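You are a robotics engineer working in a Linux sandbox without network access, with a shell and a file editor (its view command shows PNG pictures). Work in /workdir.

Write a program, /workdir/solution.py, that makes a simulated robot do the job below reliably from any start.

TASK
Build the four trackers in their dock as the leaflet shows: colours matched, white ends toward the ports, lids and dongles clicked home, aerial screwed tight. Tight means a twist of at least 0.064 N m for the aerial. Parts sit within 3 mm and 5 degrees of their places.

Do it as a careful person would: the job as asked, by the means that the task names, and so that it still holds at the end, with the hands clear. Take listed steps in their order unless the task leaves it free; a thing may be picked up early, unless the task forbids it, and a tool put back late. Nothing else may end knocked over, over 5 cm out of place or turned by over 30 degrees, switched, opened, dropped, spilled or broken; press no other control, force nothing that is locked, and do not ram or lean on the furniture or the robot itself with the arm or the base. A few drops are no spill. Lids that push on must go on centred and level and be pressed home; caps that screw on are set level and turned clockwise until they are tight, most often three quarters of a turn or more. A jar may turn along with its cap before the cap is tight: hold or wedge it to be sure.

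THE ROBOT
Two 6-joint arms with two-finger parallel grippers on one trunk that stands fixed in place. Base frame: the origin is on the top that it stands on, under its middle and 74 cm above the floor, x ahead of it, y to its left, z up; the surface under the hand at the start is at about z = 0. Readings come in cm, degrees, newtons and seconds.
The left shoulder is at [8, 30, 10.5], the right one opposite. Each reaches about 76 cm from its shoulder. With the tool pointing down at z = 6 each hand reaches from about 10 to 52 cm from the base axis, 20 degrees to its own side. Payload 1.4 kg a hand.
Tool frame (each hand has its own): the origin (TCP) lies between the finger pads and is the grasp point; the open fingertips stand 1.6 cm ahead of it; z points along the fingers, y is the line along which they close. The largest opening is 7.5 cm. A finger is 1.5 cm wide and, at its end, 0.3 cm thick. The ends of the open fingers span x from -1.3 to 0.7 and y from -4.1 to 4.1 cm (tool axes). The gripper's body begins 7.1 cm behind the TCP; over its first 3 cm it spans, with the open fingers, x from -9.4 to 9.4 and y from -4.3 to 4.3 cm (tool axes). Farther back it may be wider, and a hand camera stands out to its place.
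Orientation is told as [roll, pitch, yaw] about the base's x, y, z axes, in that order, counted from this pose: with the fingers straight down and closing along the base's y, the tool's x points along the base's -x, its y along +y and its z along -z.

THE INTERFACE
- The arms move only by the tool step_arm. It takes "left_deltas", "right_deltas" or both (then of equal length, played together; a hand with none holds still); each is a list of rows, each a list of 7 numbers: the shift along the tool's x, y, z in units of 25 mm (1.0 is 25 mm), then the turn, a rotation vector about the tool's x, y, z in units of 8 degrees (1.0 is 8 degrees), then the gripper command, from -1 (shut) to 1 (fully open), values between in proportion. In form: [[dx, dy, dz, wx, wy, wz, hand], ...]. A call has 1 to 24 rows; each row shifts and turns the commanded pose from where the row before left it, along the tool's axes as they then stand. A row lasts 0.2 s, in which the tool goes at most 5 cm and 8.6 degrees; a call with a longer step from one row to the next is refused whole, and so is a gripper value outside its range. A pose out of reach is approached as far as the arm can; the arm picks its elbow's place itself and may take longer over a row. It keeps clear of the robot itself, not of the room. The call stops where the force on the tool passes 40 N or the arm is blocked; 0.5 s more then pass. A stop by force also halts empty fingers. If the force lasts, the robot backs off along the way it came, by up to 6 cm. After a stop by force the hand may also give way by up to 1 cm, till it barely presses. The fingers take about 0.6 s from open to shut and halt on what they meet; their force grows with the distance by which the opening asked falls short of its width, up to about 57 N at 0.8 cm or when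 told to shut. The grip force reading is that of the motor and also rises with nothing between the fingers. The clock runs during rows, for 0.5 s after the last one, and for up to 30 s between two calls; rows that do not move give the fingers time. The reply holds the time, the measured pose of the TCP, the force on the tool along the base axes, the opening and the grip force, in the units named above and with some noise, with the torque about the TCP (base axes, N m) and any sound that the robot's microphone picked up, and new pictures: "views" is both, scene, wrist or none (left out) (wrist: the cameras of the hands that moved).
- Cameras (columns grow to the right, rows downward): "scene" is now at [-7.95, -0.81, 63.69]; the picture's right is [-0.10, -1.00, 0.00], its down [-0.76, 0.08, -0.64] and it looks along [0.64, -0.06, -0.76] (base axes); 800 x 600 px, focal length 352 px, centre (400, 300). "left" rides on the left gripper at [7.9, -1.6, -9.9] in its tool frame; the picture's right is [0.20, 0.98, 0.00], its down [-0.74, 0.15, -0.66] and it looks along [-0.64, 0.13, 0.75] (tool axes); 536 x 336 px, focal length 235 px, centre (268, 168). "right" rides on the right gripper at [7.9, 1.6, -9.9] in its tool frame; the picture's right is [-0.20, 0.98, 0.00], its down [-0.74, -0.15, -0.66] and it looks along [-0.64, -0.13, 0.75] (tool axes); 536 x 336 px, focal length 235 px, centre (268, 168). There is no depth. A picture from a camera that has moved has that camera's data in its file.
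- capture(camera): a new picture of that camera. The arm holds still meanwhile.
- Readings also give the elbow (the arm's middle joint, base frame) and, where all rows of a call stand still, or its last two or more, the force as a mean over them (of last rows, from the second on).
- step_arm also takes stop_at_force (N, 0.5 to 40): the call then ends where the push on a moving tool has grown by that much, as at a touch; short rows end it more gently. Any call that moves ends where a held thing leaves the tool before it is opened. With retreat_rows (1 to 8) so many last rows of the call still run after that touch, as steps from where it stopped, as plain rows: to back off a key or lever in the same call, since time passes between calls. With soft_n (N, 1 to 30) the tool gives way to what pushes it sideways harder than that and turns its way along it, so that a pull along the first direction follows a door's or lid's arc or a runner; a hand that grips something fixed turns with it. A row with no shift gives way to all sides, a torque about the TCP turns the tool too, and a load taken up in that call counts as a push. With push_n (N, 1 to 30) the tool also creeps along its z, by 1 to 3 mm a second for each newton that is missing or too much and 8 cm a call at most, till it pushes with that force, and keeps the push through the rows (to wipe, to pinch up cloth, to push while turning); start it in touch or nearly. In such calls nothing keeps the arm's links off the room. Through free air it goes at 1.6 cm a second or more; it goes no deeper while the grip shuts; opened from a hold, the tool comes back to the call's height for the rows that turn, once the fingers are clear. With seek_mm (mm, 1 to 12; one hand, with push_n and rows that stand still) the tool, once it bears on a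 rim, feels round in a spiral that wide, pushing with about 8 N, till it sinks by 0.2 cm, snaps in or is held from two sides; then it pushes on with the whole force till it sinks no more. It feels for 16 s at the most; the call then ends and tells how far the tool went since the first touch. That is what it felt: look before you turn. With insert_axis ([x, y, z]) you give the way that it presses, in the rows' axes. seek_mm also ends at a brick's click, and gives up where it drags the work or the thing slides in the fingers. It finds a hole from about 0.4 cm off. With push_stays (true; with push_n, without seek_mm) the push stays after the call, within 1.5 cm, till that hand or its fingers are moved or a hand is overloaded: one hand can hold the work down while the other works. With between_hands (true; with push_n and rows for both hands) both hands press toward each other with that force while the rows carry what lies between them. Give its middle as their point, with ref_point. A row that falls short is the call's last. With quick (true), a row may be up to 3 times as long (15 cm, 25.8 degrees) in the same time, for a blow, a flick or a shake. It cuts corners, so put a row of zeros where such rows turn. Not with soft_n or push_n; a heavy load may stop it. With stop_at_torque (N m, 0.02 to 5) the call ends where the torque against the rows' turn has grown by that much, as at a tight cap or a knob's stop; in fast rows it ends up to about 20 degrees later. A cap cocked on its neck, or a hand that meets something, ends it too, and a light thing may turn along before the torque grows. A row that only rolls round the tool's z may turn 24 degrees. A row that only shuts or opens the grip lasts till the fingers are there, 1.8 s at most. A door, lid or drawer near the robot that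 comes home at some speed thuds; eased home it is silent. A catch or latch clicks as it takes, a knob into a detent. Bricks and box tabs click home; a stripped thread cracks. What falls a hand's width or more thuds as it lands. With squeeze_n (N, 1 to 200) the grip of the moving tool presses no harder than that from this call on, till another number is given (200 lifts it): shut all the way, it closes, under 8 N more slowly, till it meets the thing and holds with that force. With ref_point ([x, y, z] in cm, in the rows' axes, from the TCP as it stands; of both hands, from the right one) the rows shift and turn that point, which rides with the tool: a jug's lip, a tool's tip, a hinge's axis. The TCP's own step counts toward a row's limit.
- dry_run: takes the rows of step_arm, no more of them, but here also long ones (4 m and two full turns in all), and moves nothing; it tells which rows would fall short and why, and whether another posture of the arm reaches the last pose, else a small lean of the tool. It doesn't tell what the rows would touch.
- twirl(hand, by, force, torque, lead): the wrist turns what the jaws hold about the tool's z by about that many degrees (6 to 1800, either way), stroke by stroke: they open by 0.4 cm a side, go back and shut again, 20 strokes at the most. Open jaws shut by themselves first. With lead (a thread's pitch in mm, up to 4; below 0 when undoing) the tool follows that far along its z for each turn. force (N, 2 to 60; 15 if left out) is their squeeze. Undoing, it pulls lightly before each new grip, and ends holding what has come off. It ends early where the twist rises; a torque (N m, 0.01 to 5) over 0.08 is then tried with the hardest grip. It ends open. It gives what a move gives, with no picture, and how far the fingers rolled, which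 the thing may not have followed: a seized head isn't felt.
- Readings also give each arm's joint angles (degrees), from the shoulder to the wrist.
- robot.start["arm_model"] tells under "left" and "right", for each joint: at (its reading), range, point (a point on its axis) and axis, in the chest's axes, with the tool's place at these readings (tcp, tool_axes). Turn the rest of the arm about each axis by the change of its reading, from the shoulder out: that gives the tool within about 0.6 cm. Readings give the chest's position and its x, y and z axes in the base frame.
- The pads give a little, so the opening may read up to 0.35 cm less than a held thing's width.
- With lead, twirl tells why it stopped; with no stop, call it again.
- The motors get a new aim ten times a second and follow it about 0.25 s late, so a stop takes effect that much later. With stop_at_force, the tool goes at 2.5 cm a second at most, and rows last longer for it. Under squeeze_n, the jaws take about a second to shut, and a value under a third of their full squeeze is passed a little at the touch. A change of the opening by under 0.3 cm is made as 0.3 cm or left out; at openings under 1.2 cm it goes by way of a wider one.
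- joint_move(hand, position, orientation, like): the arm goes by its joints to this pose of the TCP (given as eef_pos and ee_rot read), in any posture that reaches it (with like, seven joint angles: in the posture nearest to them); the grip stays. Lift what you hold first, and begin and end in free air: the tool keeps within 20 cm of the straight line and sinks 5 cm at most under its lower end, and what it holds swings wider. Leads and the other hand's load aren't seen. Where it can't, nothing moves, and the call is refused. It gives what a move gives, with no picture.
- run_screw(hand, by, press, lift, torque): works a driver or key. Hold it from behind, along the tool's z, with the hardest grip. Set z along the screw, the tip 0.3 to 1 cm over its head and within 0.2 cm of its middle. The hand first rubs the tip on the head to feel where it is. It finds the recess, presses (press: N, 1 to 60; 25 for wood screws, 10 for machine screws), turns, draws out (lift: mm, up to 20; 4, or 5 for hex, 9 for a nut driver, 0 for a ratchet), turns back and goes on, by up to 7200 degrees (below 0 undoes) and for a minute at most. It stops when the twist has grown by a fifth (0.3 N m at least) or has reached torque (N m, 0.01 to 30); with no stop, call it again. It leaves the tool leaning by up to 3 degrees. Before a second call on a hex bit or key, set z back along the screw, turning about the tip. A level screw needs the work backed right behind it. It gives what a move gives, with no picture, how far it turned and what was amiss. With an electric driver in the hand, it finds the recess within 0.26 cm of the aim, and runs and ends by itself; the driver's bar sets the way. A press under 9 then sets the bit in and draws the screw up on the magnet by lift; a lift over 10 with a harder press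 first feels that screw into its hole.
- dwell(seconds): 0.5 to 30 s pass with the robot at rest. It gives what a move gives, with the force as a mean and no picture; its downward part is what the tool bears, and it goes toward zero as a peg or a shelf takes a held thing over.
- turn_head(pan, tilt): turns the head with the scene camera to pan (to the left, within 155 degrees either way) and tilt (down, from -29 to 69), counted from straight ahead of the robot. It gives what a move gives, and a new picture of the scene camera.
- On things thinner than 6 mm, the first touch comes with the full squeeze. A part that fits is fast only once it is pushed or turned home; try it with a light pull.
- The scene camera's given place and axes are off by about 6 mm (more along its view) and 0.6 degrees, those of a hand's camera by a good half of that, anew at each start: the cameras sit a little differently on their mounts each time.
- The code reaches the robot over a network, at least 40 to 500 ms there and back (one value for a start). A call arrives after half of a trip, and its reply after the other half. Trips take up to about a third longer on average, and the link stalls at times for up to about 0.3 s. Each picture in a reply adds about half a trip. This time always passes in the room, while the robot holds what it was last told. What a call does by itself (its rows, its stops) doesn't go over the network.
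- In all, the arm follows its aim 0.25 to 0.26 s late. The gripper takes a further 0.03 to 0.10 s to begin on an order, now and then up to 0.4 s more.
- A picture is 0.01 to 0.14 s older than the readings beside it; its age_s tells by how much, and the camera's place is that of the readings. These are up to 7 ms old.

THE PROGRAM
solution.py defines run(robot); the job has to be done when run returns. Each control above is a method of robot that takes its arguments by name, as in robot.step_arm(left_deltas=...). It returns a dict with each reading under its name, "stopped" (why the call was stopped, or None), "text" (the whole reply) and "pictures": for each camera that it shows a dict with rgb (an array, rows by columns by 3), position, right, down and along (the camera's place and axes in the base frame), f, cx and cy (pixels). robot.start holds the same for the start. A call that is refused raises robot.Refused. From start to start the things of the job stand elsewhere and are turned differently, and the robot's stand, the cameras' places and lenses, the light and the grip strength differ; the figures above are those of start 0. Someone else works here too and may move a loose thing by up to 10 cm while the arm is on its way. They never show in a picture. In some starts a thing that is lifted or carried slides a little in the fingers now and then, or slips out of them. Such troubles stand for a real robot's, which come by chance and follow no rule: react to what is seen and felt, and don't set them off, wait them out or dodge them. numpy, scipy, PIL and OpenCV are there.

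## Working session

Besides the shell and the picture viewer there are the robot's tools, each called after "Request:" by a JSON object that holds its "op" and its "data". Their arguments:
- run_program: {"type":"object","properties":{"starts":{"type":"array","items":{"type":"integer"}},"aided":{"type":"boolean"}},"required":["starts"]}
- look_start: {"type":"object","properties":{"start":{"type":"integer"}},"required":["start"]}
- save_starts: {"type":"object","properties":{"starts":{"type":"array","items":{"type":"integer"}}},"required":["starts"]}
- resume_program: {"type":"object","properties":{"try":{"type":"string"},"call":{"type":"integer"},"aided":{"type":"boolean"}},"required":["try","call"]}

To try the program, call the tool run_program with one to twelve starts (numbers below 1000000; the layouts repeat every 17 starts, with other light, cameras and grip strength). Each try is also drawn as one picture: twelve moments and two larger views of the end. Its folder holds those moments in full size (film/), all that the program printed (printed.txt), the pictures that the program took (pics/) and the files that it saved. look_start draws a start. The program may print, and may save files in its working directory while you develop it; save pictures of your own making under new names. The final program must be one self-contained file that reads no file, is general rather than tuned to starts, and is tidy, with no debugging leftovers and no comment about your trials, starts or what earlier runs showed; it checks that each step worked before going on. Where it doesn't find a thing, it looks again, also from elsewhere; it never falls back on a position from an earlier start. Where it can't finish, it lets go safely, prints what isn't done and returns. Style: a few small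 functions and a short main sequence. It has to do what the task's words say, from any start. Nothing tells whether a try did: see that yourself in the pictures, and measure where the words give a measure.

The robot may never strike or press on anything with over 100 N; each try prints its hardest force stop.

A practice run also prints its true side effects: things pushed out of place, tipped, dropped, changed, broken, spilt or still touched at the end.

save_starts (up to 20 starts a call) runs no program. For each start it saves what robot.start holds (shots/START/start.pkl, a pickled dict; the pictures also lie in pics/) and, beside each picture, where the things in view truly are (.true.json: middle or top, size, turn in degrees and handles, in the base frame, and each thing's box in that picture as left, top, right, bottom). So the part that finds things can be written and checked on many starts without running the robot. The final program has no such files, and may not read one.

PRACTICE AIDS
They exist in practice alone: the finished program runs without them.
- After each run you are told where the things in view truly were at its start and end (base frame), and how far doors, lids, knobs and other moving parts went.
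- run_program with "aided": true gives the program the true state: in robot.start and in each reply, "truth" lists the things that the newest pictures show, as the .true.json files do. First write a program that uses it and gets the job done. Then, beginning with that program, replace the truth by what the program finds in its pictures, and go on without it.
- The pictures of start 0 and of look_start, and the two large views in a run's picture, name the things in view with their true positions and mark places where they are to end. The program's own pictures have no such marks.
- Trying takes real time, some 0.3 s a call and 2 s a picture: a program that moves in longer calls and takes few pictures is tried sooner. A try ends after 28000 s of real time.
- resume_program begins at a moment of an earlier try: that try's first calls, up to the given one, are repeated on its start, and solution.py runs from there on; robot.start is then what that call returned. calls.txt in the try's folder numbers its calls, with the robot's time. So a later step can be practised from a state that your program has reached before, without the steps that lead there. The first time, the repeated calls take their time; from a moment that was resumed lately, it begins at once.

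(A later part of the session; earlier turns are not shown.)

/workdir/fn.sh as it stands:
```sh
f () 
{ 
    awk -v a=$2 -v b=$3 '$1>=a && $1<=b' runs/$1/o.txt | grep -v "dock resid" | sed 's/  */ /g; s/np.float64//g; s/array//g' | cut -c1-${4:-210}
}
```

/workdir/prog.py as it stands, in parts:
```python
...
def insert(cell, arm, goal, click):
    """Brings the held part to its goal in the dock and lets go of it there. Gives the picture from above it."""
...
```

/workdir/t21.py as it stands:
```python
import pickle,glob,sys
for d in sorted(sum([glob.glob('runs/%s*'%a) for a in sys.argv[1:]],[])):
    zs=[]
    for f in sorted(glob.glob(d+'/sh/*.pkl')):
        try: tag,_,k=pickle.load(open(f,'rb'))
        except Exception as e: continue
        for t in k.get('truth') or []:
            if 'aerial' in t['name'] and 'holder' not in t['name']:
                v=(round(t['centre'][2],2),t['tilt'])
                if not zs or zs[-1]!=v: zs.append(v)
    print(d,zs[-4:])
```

```bash
cd /workdir
cat > solution.py <<'E'
import sys
sys.path.insert(0, '/workdir')
import prog
def run(robot):
    def show(r):
        print([l for l in r['text'].split('\n') if not l.startswith(('left_','chest','head'))], [(t['name'],t['centre'],t['yaw'],t['tilt']) for t in r.get('truth',[]) if 'aerial' in t['name']])
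    show(robot.start)
    for i in range(3):
        r=robot.twirl(hand=H,by=720,force=20,torque=.13,lead=.7); show(r)
        r=robot.capture(camera=H); print([(t['name'],t['centre'],t['yaw'],t['tilt']) for t in r.get('truth',[]) if 'aerial' in t['name']])
E
grep -n "plan" runs/055_start235/o.txt | head -2; sed -i "s/^def run/H='right'\ndef run/" solution.py; . ./fn.sh; f 055_start235 30 38
```

```text
30:  32   139   plan 0.6s right ('aerial', None) [ 25.  -60.4   4.9] q0.84 yaw 405 tilt 0 0 cost 0.4   [0.  4.4] 
51:  54   277   plan 0.2s right ('shell', 'blue') [21.6 -0.1  0.8] q0.78 yaw 90 tilt 0 0 cost 0.0   [10.5 -2.2] 
 31 126 survey 17 dock mm [1.4, 1.3, 0.0] deg [0.0, 0.0, -0.0] rshe:0.91 bat:0.91 gshe:0.88 bat:0.88 yshe:0.85 bshe:0.78 lid:0.98 bat:0.91 aer:0.84 lid:0.83 lid:0.81 lid:0.81 bdon:0.79 ydon:0.78 bat:0.73 rdon:0
 31 126 explore; lacks [('dongle', 'green')]
 32 139 notice im2 gone [] new [(('dongle', 'green'), ([ 14., -40.]), (0.65))]
 32 139 explored 18 rdon:0.95 bdon:0.81 ydon:0.81 lid:0.98 rshe:0.91 bat:0.91 bat:0.91 gshe:0.88 bat:0.88 yshe:0.85 gdon:0.65 aer:0.84 lid:0.83 lid:0.81 lid:0.81 bshe:0.78 bat:0.73 rac:0.62
 32 139 === install ('aerial', None) 0.0 real 127s
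 32 139 plan 0.6s right ('aerial', None) [ 25. -60.4 4.9] q0.84 yaw 405 tilt 0 0 cost 0.4 [0. 4.4] 
 33 147 notice im3 gone [] new []
 34 149 straddle q0.91 mm [0.2, 0.5, 0.9] deg [0.0, 0.0, 0.0] im4
 36 153 straddle moved mm [0.2, 0.5, 0.9] deg [0.0, 0.0, 0.0] no truth landed mm [-1.0, 0.3, 0.8] deg [-0.0, 0.2, 0.1]
 38 157 took w 1.48 of 1.52 38.7
```

```bash
cd /workdir; cat > solution.py <<'E'
def run(robot):
    H=min(('left','right'),key=lambda h:robot.start[h+'_eef_pos'][2]); O={'left':'right_','right':'left_'}[H]
    def show(r):
        print([l for l in r['text'].split('\n') if not l.startswith((O,'chest','head'))], [(t['name'],t['centre'],t['yaw'],t['tilt']) for t in r.get('truth',[]) if 'aerial' in t['name']])
    show(robot.start)
    for i in range(3):
        r=robot.twirl(hand=H,by=720,force=20,torque=.13,lead=.7); show(r)
        r=robot.capture(camera=H); print([(t['name'],t['centre'],t['yaw'],t['tilt']) for t in r.get('truth',[]) if 'aerial' in t['name']])
E
```

```text
(no output)
```

Request:
{"op": "resume_program", "data": {"try": "055_start235", "call": 51, "aided": true}}

```text
start 235: the program ran to its end; ended at 382 s after 6 calls; force stops 0; side effects: dock aerial is still touched; picture: runs/056_start235/film.png
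truly, at the start (base frame, cm): charging dock middle [39.0, -14.9, 1.8], turned -101.0 degrees; red tracker shell middle [35.1, 25.1, 1.0], turned 82.0 degrees; battery middle [30.4, 8.7, 0.8], turned 149.0 degrees; yellow tracker shell middle [9.2, 10.6, 1.0], turned 155.0 degrees; battery middle [18.8, -8.8, 0.8], turned 143.0 degrees; green tracker shell middle [39.4, 10.0, 1.0], turned 121.0 degrees; battery middle [47.8, 10.0, 0.8], turned 67.0 degrees; blue tracker shell middle [21.4, 0.0, 1.0], turned -88.0 degrees; battery middle [10.5, 3.6, 0.8], turned 100.0 degrees; tracker lid middle [50.8, -58.4, 0.7], turned 18.0 degrees; red dongle middle [37.3, -41.1, 0.6], turned 173.0 degrees; tracker lid middle [21.7, -21.0, 0.7], turned 150.0 degrees; yellow dongle middle [42.2, -47.7, 0.6], turned -13.0 degrees; tracker lid middle [42.7, -40.3, 0.7], turned -172.0 degrees; tracker lid middle [41.2, -70.0, 0.7], turned 21.0 degrees; blue dongle middle [28.6, -44.7, 0.6], turned 8.0 degrees
truly, at the end (base frame, cm): charging dock middle [39.0, -14.9, 1.8], turned -101.0 degrees; red tracker shell middle [35.1, 25.1, 1.0], turned 82.0 degrees; battery middle [30.4, 8.7, 0.8], turned 149.0 degrees; yellow tracker shell middle [9.2, 10.6, 1.0], turned 155.0 degrees; battery middle [18.8, -8.8, 0.8], turned 143.0 degrees; green tracker shell middle [39.4, 10.0, 1.0], turned 121.0 degrees; battery middle [47.8, 10.0, 0.8], turned 67.0 degrees; blue tracker shell middle [21.4, 0.0, 1.0], turned -88.0 degrees; battery middle [10.5, 3.6, 0.8], turned 100.0 degrees; tracker lid middle [21.7, -21.0, 0.7], turned 150.0 degrees; aerial middle [43.3, -15.7, 6.9], turned 91.0 degrees; leaflet middle [61.4, -20.0, 13.3], turned -90.0 degrees
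['time: 273.2', 'right_eef_pos: [43.49, -16.61, 4.7]', 'right_ee_rot: [10.1, 0.9, 53.6]', 'right_force: [-0.4, -0.3, -0.7]', 'right_mean force: [-0.89, -0.24, -0.03]', 'right_moment: [-0.02, 0.01, -0.01]', 'right_width: 6.0', 'right_grip_force: 0.0', 'right_joint angles: [19.9, 45.7, 0.0, 59.4, 81.3, 82.1, -34.1]', 'right_elbow: [25.7, -22.9, 28.88]', 'fingers rolled: 1.0', 'strokes: 2', 'stopped: the twist at the wrist rose to the torque asked for'] []
['time: 295.2', 'right_eef_pos: [42.89, -16.32, 4.89]', 'right_ee_rot: [3.9, 1.1, 53.1]', 'right_force: [0.4, 0.3, 1.2]', 'right_mean force: [0.62, 1.38, 1.65]', 'right_moment: [-0.19, -0.16, -0.05]', 'right_width: 1.6', 'right_grip_force: 15.9', 'right_joint angles: [22.4, 40.6, 0.0, 67.1, 75.2, 87.2, -30.7]', 'right_elbow: [23.71, -22.7, 30.51]', 'fingers rolled: 0.0', 'strokes: 1', 'stopped: the grip shut on nothing'] []
[]
['time: 366.0', 'right_eef_pos: [42.98, -16.0, 4.8]', 'right_ee_rot: [4.0, -2.5, 106.6]', 'right_force: [-0.3, 0.1, 0.6]', 'right_mean force: [0.12, 0.29, -0.13]', 'right_moment: [-0.01, -0.01, -0.02]', 'right_width: 7.49', 'right_grip_force: 0.1', 'right_joint angles: [25.7, 33.5, 0.0, 78.3, 71.7, 87.0, -81.1]', 'right_elbow: [20.9, -22.8, 32.52]', 'fingers rolled: 344.0', 'strokes: 5', 'stopped: the twist at the wrist rose to the torque asked for'] []
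[]
['time: 381.1', 'right_eef_pos: [42.98, -16.01, 4.81]', 'right_ee_rot: [3.7, -2.3, 103.7]', 'right_force: [1.3, -0.2, 1.3]', 'right_mean force: [0.75, 0.64, 1.47]', 'right_moment: [0.01, 0.04, -0.05]', 'right_width: 2.55', 'right_grip_force: 0.1', 'right_joint angles: [25.7, 33.7, 0.0, 78.1, 71.4, 87.0, -78.2]', 'right_elbow: [21.0, -22.8, 32.48]', 'fingers rolled: 1.0', 'strokes: 2', 'stopped: the twist at the wrist rose to the torque asked for'] []
[]
```

```bash
cd /workdir; . ./fn.sh; f 055_start235 428 522 200
```

```text
 435 1274 touch True 5
 436 1275 gauge 1.00 mm [-0.2, -19.2, 17.4] deg [-80.5, -0.3, 0.2] true-est in dock [0.3, 1.4, -0.1] tilt 3/2 im125 held [0.81 0.02 3. ] tilt -14
 438 1281 sight 1.00 mm [-0.1, -0.0, -0.2] deg [0.4, 0.1, 0.0] true-est in dock [0.1, 1.2, 0.0] tilt 0/0 im126 
 439 1284 sight 0.95 mm [-0.0, -0.0, -0.0] deg [0.1, 0.0, -0.0] true-est in dock [0.4, 1.9, -0.2] tilt 1/1 im127 
 440 1287 sight 1.00 mm [-0.0, 0.1, -0.0] deg [0.2, -0.0, -0.0] true-est in dock [-0.1, 1.6, -0.1] tilt 1/0 im128 
 442 1298 feel_in False mm [0.0, -1.3, 7.5] deg [0.1, 0.3, 0.0]
 443 1300 gauge 1.00 mm [-0.1, -0.7, 0.7] deg [0.3, -0.2, 0.0] true-est in dock [0.2, 1.7, -1.0] tilt 1/0 im129 held [0.86 0.04 2.94] tilt -14
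 445 1303 sight 0.95 mm [-0.1, 0.0, -0.1] deg [0.2, 0.1, -0.0] true-est in dock [0.4, 2.3, -0.6] tilt 1/1 im130 
 446 1306 sight 1.00 mm [0.0, 0.1, -0.0] deg [0.1, -0.0, 0.0] true-est in dock [-0.1, 1.6, -1.0] tilt 1/0 im131 
 447 1308 sight 1.00 mm [0.0, 0.0, -0.0] deg [0.1, -0.0, 0.0] true-est in dock [0.1, 1.5, -1.1] tilt 1/0 im132 
 449 1320 feel_in False mm [-0.3, -1.6, 7.7] deg [-0.2, 0.3, 0.3]
 450 1321 gauge 1.00 mm [-0.1, -0.8, 0.9] deg [0.6, -0.2, 0.0] true-est in dock [-0.0, 2.0, -1.0] tilt 1/0 im133 held [0.92 0.06 2.84] tilt -13
 452 1324 sight 0.95 mm [-0.1, 0.1, 0.0] deg [0.2, 0.1, -0.0] true-est in dock [0.5, 2.3, -1.0] tilt 1/1 im134 
 453 1327 sight 1.00 mm [-0.0, 0.0, -0.0] deg [0.1, 0.0, -0.0] true-est in dock [0.2, 2.0, -1.9] tilt 2/0 im135 
 454 1329 sight 1.00 mm [0.0, 0.0, 0.0] deg [-0.0, -0.0, 0.0] true-est in dock [0.7, 2.7, -1.6] tilt 2/1 im136 
 456 1341 feel_in False mm [-0.1, -2.3, 8.7] deg [0.0, 0.2, 0.1]
 457 1342 gauge 0.94 mm [0.1, 0.3, -0.5] deg [-0.5, 0.0, -0.0] true-est in dock [-0.1, 2.4, -1.0] tilt 2/1 im137 held [0.88 0.05 2.9 ] tilt -13
 459 1346 sight 0.93 mm [-0.0, 0.0, 0.0] deg [0.1, 0.0, -0.0] true-est in dock [0.4, 1.9, -0.8] tilt 2/1 im138 
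 460 1348 sight 1.00 mm [-0.0, 0.0, 0.1] deg [-0.0, 0.0, -0.0] true-est in dock [0.4, 2.4, -1.3] tilt 2/1 im139 
 461 1351 sight 1.00 mm [0.0, -0.0, -0.0] deg [0.0, -0.0, -0.0] true-est in dock [-0.0, 2.2, -1.4] tilt 2/0 im140 
 463 1363 feel_in False mm [0.2, -2.3, 7.8] deg [-0.2, 0.3, 0.1]
 464 1364 gauge 0.94 mm [-0.1, -0.7, 0.7] deg [0.6, -0.2, -0.1] true-est in dock [0.1, 3.1, -2.0] tilt 2/0 im141 held [0.92 0.07 2.81] tilt -12
 466 1367 sight 0.94 mm [-0.0, 0.2, 0.0] deg [0.4, 0.0, -0.0] true-est in dock [0.2, 2.6, -1.7] tilt 2/1 im142 
 467 1370 sight 1.00 mm [-0.1, -0.1, -0.0] deg [-0.1, 0.1, -0.0] true-est in dock [0.9, 3.0, -1.5] tilt 2/0 im143 
 468 1373 sight 0.95 mm [0.0, 0.0, 0.0] deg [0.0, -0.0, 0.0] true-est in dock [0.6, 2.4, -1.5] tilt 2/0 im144 
 470 1384 feel_in False mm [0.1, -2.2, 8.6] deg [-0.1, 0.3, 0.0]
 471 1385 gauge 0.89 mm [0.1, 0.2, -0.4] deg [-0.5, -0.1, -0.0] true-est in dock [0.7, 2.6, -1.0] tilt 2/1 im145 held [0.9 0.07 2.86] tilt -12
 473 1389 sight 0.93 mm [0.0, 0.0, 0.0] deg [0.1, 0.0, 0.0] true-est in dock [0.7, 2.3, -1.6] tilt 2/1 im146 
 474 1392 sight 1.00 mm [-0.0, -0.0, -0.0] deg [-0.0, 0.1, -0.0] true-est in dock [0.4, 2.8, -1.4] tilt 2/1 im147 
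 475 1394 sight 1.00 mm [0.0, 0.1, 0.0] deg [0.1, -0.0, -0.0] true-est in dock [0.5, 2.4, -1.3] tilt 2/0 im148 
 477 1406 feel_in False mm [0.3, -0.6, 8.6] deg [0.4, 0.0, -0.0]
 478 1407 gauge 1.00 mm [0.0, 0.2, -0.2] deg [0.4, 0.0, -0.1] true-est in dock [0.7, 1.8, -1.3] tilt 1/1 im149 held [0.88 0.06 2.88] tilt -12
 480 1410 sight 1.00 mm [-0.0, -0.0, 0.1] deg [-0.3, 0.0, 0.0] true-est in dock [0.6, 2.7, -0.9] tilt 1/1 im150 
 481 1413 sight 1.00 mm [-0.0, -0.0, 0.0] deg [-0.1, 0.0, -0.0] true-est in dock [0.7, 2.7, -1.5] tilt 2/0 im151 
 482 1416 sight 0.93 mm [-0.0, 0.0, -0.0] deg [0.1, 0.0, -0.0] true-est in dock [0.5, 2.3, -1.8] tilt 2/1 im152 
 484 1427 feel_in False mm [4.6, -0.9, 10.3] deg [0.2, -0.7, -0.0]
 485 1428 gauge 1.00 mm [0.3, 1.7, -2.2] deg [-2.6, 0.5, 0.1] true-est in dock [0.1, 0.3, 0.9] tilt 2/3 im153 held [0.76 0.03 3.12] tilt -15
 487 1432 sight 1.00 mm [0.1, 0.0, -0.0] deg [0.2, -0.1, 0.0] true-est in dock [-0.1, 0.1, 0.7] tilt 1/2 im154 
 487 1432 !! install it does not go in
 487 1432 PRINT Trying again: it does not go in.
 487 1432 recover
 488 1434 set down [29.5 -3. 2.2]
 498 1467 FALLEN 8.3s ('dongle', 'red') merit 0.27 table [29.51 -2.93 2.21] up [0. 0. 1.] from [0. 0.] true-est [-1.1, 1.3, -0.1] yaw 30/-148 tilt 0 im155 im156 im157
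 505 1496 survey 2 dock mm [1.4, 0.8, 0.0] deg [0.0, 0.0, -0.0] rdon:0.87 rac:0.77
 505 1496 === install ('dongle', 'red') -10.5 real 920s
 505 1496 plan 0.1s right ('dongle', 'red') [29.3 -2.9 2.2] q0.87 yaw 180 tilt -16 -16 cost 3.1 [-10.5 4.4] 
 506 1505 notice im158 gone [] new []
 507 1508 straddle q0.80 mm [-0.1, 1.4, -0.0] deg [0.0, 0.0, -0.3] im159
 508 1510 straddle moved mm [-0.1, 1.4, -0.0] deg [0.0, 0.0, -0.3] true-est [-0.5, 1.3, 0.6] yaw 30/-150 tilt 0 landed mm [-2.3, 1.7, 0.1] deg [-0.0, -0.4, -0.3]
 510 1513 took w 1.10 of 1.18 43.9
 511 1515 sight 0.65 mm [0.2, 0.1, -0.2] deg [0.2, -0.0, 0.0] true-est in dock [-1.4, 0.2, 0.5] tilt 2/1 im160 
 512 1518 sight 0.67 mm [-0.5, 0.1, -0.4] deg [0.2, -0.0, -0.0] true-est in dock [-0.6, -0.2, 0.5] tilt 2/0 im161 
 513 1520 sight 0.84 mm [0.1, 0.0, -0.0] deg [0.1, -0.3, -0.0] true-est in dock [-1.0, -0.3, 0.7] tilt 1/1 im162 
 515 1532 feel_in True mm [0.3, -1.0, 6.3] deg [0.0, 0.2, -0.2]
 517 1536 > step_arm None ['heard: snap'] {'right': [1.2, -0.3, 16.1]}
 518 1537 click True 2 mm [-0.7, -1.7, -0.8] deg [-0.6, -0.5, 0.1]
 521 1541 INSPECT ('dongle', 'red') ok agreed 1.00 mm [0.5, -0.1, -0.7] deg [0.1, 0.5, -0.0] TRUE off [-0.3, -0.3, -0.0] yaw -180 tilt 0 im163
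 522 1545 END real 947s
```

```bash
cd /workdir; . ./fn.sh; f 055_start232 215 230 260; echo ...; f 055_start232 300 600 215 | grep -v "survey\|!! install\|!! take it\|PRINT\|recover\| sight"
```

```text
 215 718 feel_in True mm [-0.1, 0.3, 0.4] deg [0.4, -1.0, -0.1]
 216 719 > step_arm None ['heard: snap'] {'left': [-1.5, -0.2, 19.9]}
 217 720 click True 1 mm [-0.5, -1.2, 0.2] deg [-0.0, -1.0, -0.1]
 220 724 INSPECT ('lid', None) ok agreed 0.73 mm [-0.2, -0.5, 0.1] deg [0.4, -0.1, -0.2] TRUE off [0.8, -0.1, -0.0] yaw -180 tilt 0 im73
 220 724 === install ('lid', None) 3.5 real 468s
 220 724 plan 2.3s right ('lid', None) [ 61.1 -17.3 0.7] q0.97 yaw 180 tilt 24 24 cost 7.4 ASIDE [29.5 0. ] up [-0. 0. 1.]->[0. 0. 1.]
 222 735 notice im74 gone [] new []
 223 738 straddle q0.70 mm [-1.7, -2.4, 0.3] deg [-0.0, -0.0, -0.2] im75
 226 741 > step_arm stopped in row 1 (right hand): the force on the tool passed its limit at 40 N (the readings are from after the stop); the commanded pose is now the measured one ['stopped in row 1 (right hand): the force on the tool passed its limit at 40 N
 227 742 !! straddle the right arm stopped: stopped in row 1 (right hand): the force on the tool passed its limit at 40 N (the readings are from after the stop); the commanded pose is now the measured one
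 227 742 !! take the right arm stopped: stopped in row 1 (right hand): the force on the tool passed its limit at 40 N (the readings are from after the stop); the commanded pose is now the measured one
 227 742 !! install the right arm stopped: stopped in row 1 (right hand): the force on the tool passed its limit at 40 N (the readings are from after the stop); the commanded pose is now the measured one
 227 742 PRINT Trying again: the right arm stopped: stopped in row 1 (right hand): the force on the tool passed its limit at 40 N (the readings are from after the stop); the commanded pose is now the measured one.
 227 742 recover
...
 300 931 click True 1 mm [-1.4, 0.1, -0.4] deg [-0.4, -0.6, -0.1]
 303 935 INSPECT ('lid', None) ok agreed 1.00 mm [-0.6, -0.1, -0.4] deg [-0.1, 0.5, -0.3] TRUE off [-0.7, 0.0, -0.0] yaw 0 tilt 0 im97
 303 935 === install ('dongle', 'red') -10.5 real 587s
 303 935 plan 0.3s left ('dongle', 'red') [ 13. -14.1 0.6] q0.90 yaw 90 tilt 66 0 cost 6.1 [-10.5 4.4] 
 304 940 notice im98 gone [] new []
 305 942 straddle q0.33 mm [-0.6, -0.0, 0.3] deg [-0.0, -0.1, 0.0] im99
 305 942 !! straddle it is not under the hand
 311 958 wander 0.2s [[105.0, -25.0, 134.0, 68.0, 108.0, -78.0], [54.0, -8.0, 86.0, 85.0, 99.0, -6.0], [33.0, -4.0, 127.0, 56.0, 59.0, 53.0]]
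 314 969 dock not seen im100
 314 969 FALLEN 8.2s ('dongle', 'red') merit 0.65 table [ 13.36 -14.21 0.59] up [0. 1. 0.] from [0. 0.] true-est [1.4, 4.1, 0.1] yaw 141/139 tilt 90 im101 im102 im103
 320 992 === install ('dongle', 'red') -10.5 real 623s
 320 992 plan 0.2s left ('dongle', 'red') [ 13.1 -14.2 0.6] q0.88 yaw 90 tilt 66 0 cost 6.5 [-10.5 4.4] 
 321 1007 notice im104 gone [] new []
 322 1009 straddle q0.36 mm [-0.4, 0.2, 0.9] deg [0.0, 0.6, -0.0] im105
 328 1015 straddle moved mm [-0.4, 0.2, 0.9] deg [0.0, 0.6, -0.0] true-est [1.8, 8.7, -1.1] yaw 143/142 tilt 90 landed mm [-1.2, -3.4, -1.8] deg [4.2, -1.5, -1.2]
 330 1017 took w 1.71 of 1.78 44.5
 348 1045 touch True 6
 349 1046 gauge 1.00 mm [0.0, -9.9, 16.5] deg [-64.2, -0.1, 0.1] true-est in dock [0.1, -1.6, -0.3] tilt 1/1 im106 held [ 0.65 -0. 2.39] tilt -0
 356 1072 feel_in True mm [-1.0, -0.4, 5.4] deg [-0.5, -0.1, -0.4]
 358 1076 > step_arm None ['heard: snap'] {'left': [1.5, -3.1, 13.1]}
 359 1077 click True 2 mm [-2.2, -1.1, 0.5] deg [-1.1, 0.2, -0.2]
 362 1081 INSPECT ('dongle', 'red') ok agreed 1.00 mm [-0.6, -0.5, -0.2] deg [-0.4, -0.7, -0.0] TRUE off [-0.2, -0.0, -0.0] yaw 0 tilt 1 im110
 362 1081 === install ('dongle', 'yellow') -3.5 real 662s
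 362 1081 plan 0.3s left ('dongle', 'yellow') [16.7 6.3 0.5] q0.77 yaw 270 tilt -78 0 cost 5.3 [-3.5 4.4] 
 364 1088 notice im111 gone [] new []
 365 1091 straddle q0.73 mm [0.7, 0.9, 10.7] deg [0.0, -179.8, 0.1] im112
 365 1091 !! straddle it is not under the hand
 373 1113 dock not seen im113
 373 1113 FALLEN 15.6s ('dongle', 'yellow') merit 0.72 table [16.85 6.24 0.59] up [0. 1. 0.] from [1. 0.] true-est [-2.5, 4.6, 0.1] yaw -17/-18 tilt 90 im114 im115 im116
 379 1140 === install ('dongle', 'yellow') -3.5 real 713s
 379 1140 plan 0.5s left ('dongle', 'yellow') [17.1 6.4 0.6] q0.76 yaw 270 tilt -78 0 cost 6.3 [-3.5 4.4] 
 380 1156 notice im117 gone [] new []
 381 1158 straddle q0.82 mm [0.2, 0.4, -0.3] deg [-0.1, 0.6, 0.0] im118
 385 1163 straddle moved mm [0.2, 0.4, -0.3] deg [-0.1, 0.6, 0.0] true-est [-2.9, 4.0, -0.7] yaw -18/-18 tilt 90 landed mm [0.9, -1.3, 1.1] deg [2.7, 0.9, 0.4]
 387 1166 took w 1.71 of 1.78 38.4
 402 1191 touch True 5
 403 1192 gauge 0.76 mm [-0.2, -16.0, 14.7] deg [-53.5, 0.0, -0.1] true-est in dock [0.3, -0.8, 1.0] tilt 8/23 im119 held [-0.26 -0.02 2.89] tilt -24
 422 1221 touch True 4
 423 1222 gauge 0.00 LOW mm [0.0, 0.0, -0.0] deg [0.0, -0.0, 0.0] true-est in dock [0.0, -8.5, 2.5] tilt 15/24 im120 held [-0.26 -0.02 2.89] tilt -24
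 423 1222 !! stand_up it is not to be seen in the fingers
 424 1224 set down [24.5 3. 2.2]
 434 1255 FALLEN 9.9s ('dongle', 'yellow') merit 0.55 table [23.3 3.21 0.59] up [ 0. -1. 0.] from [-1. 0.] true-est [-0.0, 6.9, 0.1] yaw -60/-60 tilt 90 im121 im122 im123
 440 1280 === install ('dongle', 'yellow') -3.5 real 791s
 440 1280 plan 0.2s left ('dongle', 'yellow') [23.8 3.4 0.6] q0.67 yaw 90 tilt -66 0 cost 5.4 [-3.5 4.4] 
 441 1296 notice im124 gone [] new []
 442 1298 straddle q0.60 mm [0.0, 0.0, 0.6] deg [0.0, -0.1, 0.0] im125
 448 1304 straddle moved mm [0.0, 0.0, 0.6] deg [0.0, -0.1, 0.0] true-est [0.6, 5.1, 0.0] yaw -59/-61 tilt 90 landed mm [1.5, 2.4, -0.3] deg [-4.2, 3.3, -1.0]
 450 1307 took w 1.71 of 1.78 44.0
 464 1329 touch True 5
 465 1330 gauge 0.47 mm [0.0, 13.2, 10.6] deg [68.9, 0.1, 0.1] true-est in dock [-0.4, -3.2, -0.1] tilt 7/7 im126 held [-0.2 -0. 2.86] tilt 6
 472 1356 feel_in True mm [-0.6, -1.2, 6.4] deg [-1.0, -0.3, -0.1]
 473 1358 > step_arm None ['heard: snap'] {'left': [0.9, -2.0, 13.9]}
 474 1359 click True 1 mm [-1.6, -1.0, 1.5] deg [-1.4, 0.1, -0.4]
 477 1363 INSPECT ('dongle', 'yellow') ok agreed 0.95 mm [-0.8, -0.6, -0.1] deg [-0.4, -0.6, -0.3] TRUE off [-1.0, 0.0, -0.0] yaw -1 tilt 2 im131
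 477 1363 === install ('dongle', 'green') 3.5 real 832s
 477 1363 explore; lacks [('rack', None), ('dongle', 'green')]
 479 1373 notice im132 gone [] new []
 479 1373 explored 3 gdon:0.89 bdon:0.72 bat:0.56
 479 1373 plan 0.4s left ('dongle', 'green') [17.8 -4.6 0.8] q0.89 yaw 270 tilt -90 0 cost 7.0 [3.5 4.4] 
 481 1382 notice im133 gone [] new []
 482 1385 straddle q0.66 mm [1.0, -0.1, -0.8] deg [-0.0, 0.2, 0.0] im134
 487 1390 straddle moved mm [1.0, -0.1, -0.8] deg [-0.0, 0.2, 0.0] true-est [2.2, 3.7, 0.4] yaw -67/-26 tilt 90 landed mm [-0.6, 0.8, 1.0] deg [1.0, -0.0, 0.4]
 488 1392 !! take the fingers did not close on it
 496 1416 dock not seen im135
 496 1416 dock not seen im136
 496 1416 FALLEN 6.9s ('dongle', 'green') merit 0.50 table [18.25 -4.64 0.89] up [-1. 0. 0.] from [0. 0.] true-est [-0.5, 5.4, 0.1] yaw 85/0 tilt 90 im137 im138 im139
 502 1440 === install ('dongle', 'green') 3.5 real 876s
 502 1440 plan 0.2s left ('dongle', 'green') [18.6 -4.5 0.9] q0.75 yaw 0 tilt -90 0 cost 8.1 [3.5 4.4] 
 503 1456 notice im140 gone [] new []
 504 1458 straddle q0.49 mm [-0.1, 2.4, -0.7] deg [-0.6, -0.0, 0.0] im141
 507 1462 straddle moved mm [-0.1, 2.4, -0.7] deg [-0.6, -0.0, 0.0] true-est [-1.4, 7.8, -3.4] yaw 150/-114 tilt 90 landed mm [-0.9, -0.8, 1.1] deg [1.1, 0.1, 0.4]
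 508 1463 !! take the fingers did not close on it
 517 1492 FALLEN 5.3s ('dongle', 'green') merit 0.69 table [18.31 -4.19 0.59] up [0. 1. 0.] from [0. 0.] true-est [-0.1, 3.9, 0.1] yaw 154/-27 tilt 90 im142 im143 im144
 523 1514 === install ('dongle', 'green') 3.5 real 912s
 523 1514 plan 0.3s left ('dongle', 'green') [18. -4.1 0.6] q0.84 yaw 270 tilt -78 16 cost 8.1 [3.5 4.4] 
 524 1528 notice im145 gone [] new []
 525 1530 straddle q0.67 mm [0.5, -0.4, -1.9] deg [-0.0, -0.2, 0.0] im146
 531 1536 straddle moved mm [0.5, -0.4, -1.9] deg [-0.0, -0.2, 0.0] true-est [13.4, -0.9, 2.6] yaw 64/-27 tilt 90 landed mm [0.2, 3.5, 0.7] deg [-1.7, -1.0, 0.6]
 532 1538 !! take the fingers did not close on it
 540 1564 dock not seen im147
 540 1564 FALLEN 8.0s ('dongle', 'green') merit 0.46 table [18.76 -3.11 0.89] up [-1. 0. 0.] from [0. 1.] true-est [-0.6, 5.1, 0.1] yaw 64/0 tilt 90 im148 im149 im150
 546 1590 === install ('dongle', 'green') 3.5 real 949s
 546 1590 plan 0.2s left ('dongle', 'green') [19. -3. 0.9] q0.85 yaw 0 tilt -78 0 cost 7.0 [3.5 4.4] 
 547 1602 notice im151 gone [] new []
 548 1604 straddle q0.58 mm [-0.2, 0.9, -0.4] deg [0.0, -0.0, 0.0] im152
 552 1609 straddle moved mm [-0.2, 0.9, -0.4] deg [0.0, -0.0, 0.0] true-est [-2.6, 6.5, -0.4] yaw -129/-132 tilt 90 landed mm [-0.2, 1.0, 0.9] deg [1.2, -0.5, 0.7]
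 554 1612 took w 1.11 of 1.18 43.4
 570 1638 touch True 5
 571 1638 gauge 0.75 mm [15.3, -0.4, 13.1] deg [0.1, -74.0, 0.2] true-est in dock [-0.6, 0.4, -0.2] tilt 4/4 im153 held [-0.01 -0.04 2.94] tilt -4
 577 1662 feel_in True mm [-1.2, 0.2, 5.9] deg [0.1, 0.2, 0.0]
 578 1663 > step_arm None ['heard: snap'] {'left': [0.6, -1.4, 15.4]}
 579 1664 click True 1 mm [-2.1, 0.4, 0.2] deg [-0.1, 0.7, -0.4]
 582 1668 INSPECT ('dongle', 'green') ok agreed 1.00 mm [-0.7, -0.1, -0.4] deg [0.0, -0.1, -0.1] TRUE off [0.3, 0.2, -0.0] yaw 179 tilt 0 im157
 582 1668 === install ('dongle', 'blue') 10.5 real 988s
 582 1668 explore; lacks [('rack', None), ('dongle', 'blue')]
 583 1673 notice im158 gone [] new []
 583 1673 explored 2 bat:0.56 bdon:0.31
 589 1690 explore; lacks [('rack', None), ('dongle', 'blue')]
 590 1699 notice im159 gone [] new []
 590 1699 explored 2 bdon:0.76 bat:0.56
 590 1699 plan 0.3s left ('dongle', 'blue') [11.2 2.2 0.7] q0.76 yaw 90 tilt 78 0 cost 4.9 [10.5 4.4] 
 591 1701 notice im160 gone [] new []
 592 1703 straddle q0.77 mm [-0.7, -0.3, 0.2] deg [0.0, 0.2, -0.0] im161
 597 1708 straddle moved mm [-0.7, -0.3, 0.2] deg [0.0, 0.2, -0.0] true-est [-1.3, 4.2, -0.3] yaw -170/-172 tilt 90 landed mm [-0.3, 1.4, 1.2] deg [1.9, 1.7, 0.1]
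 599 1711 took w 1.71 of 1.78 44.0
```

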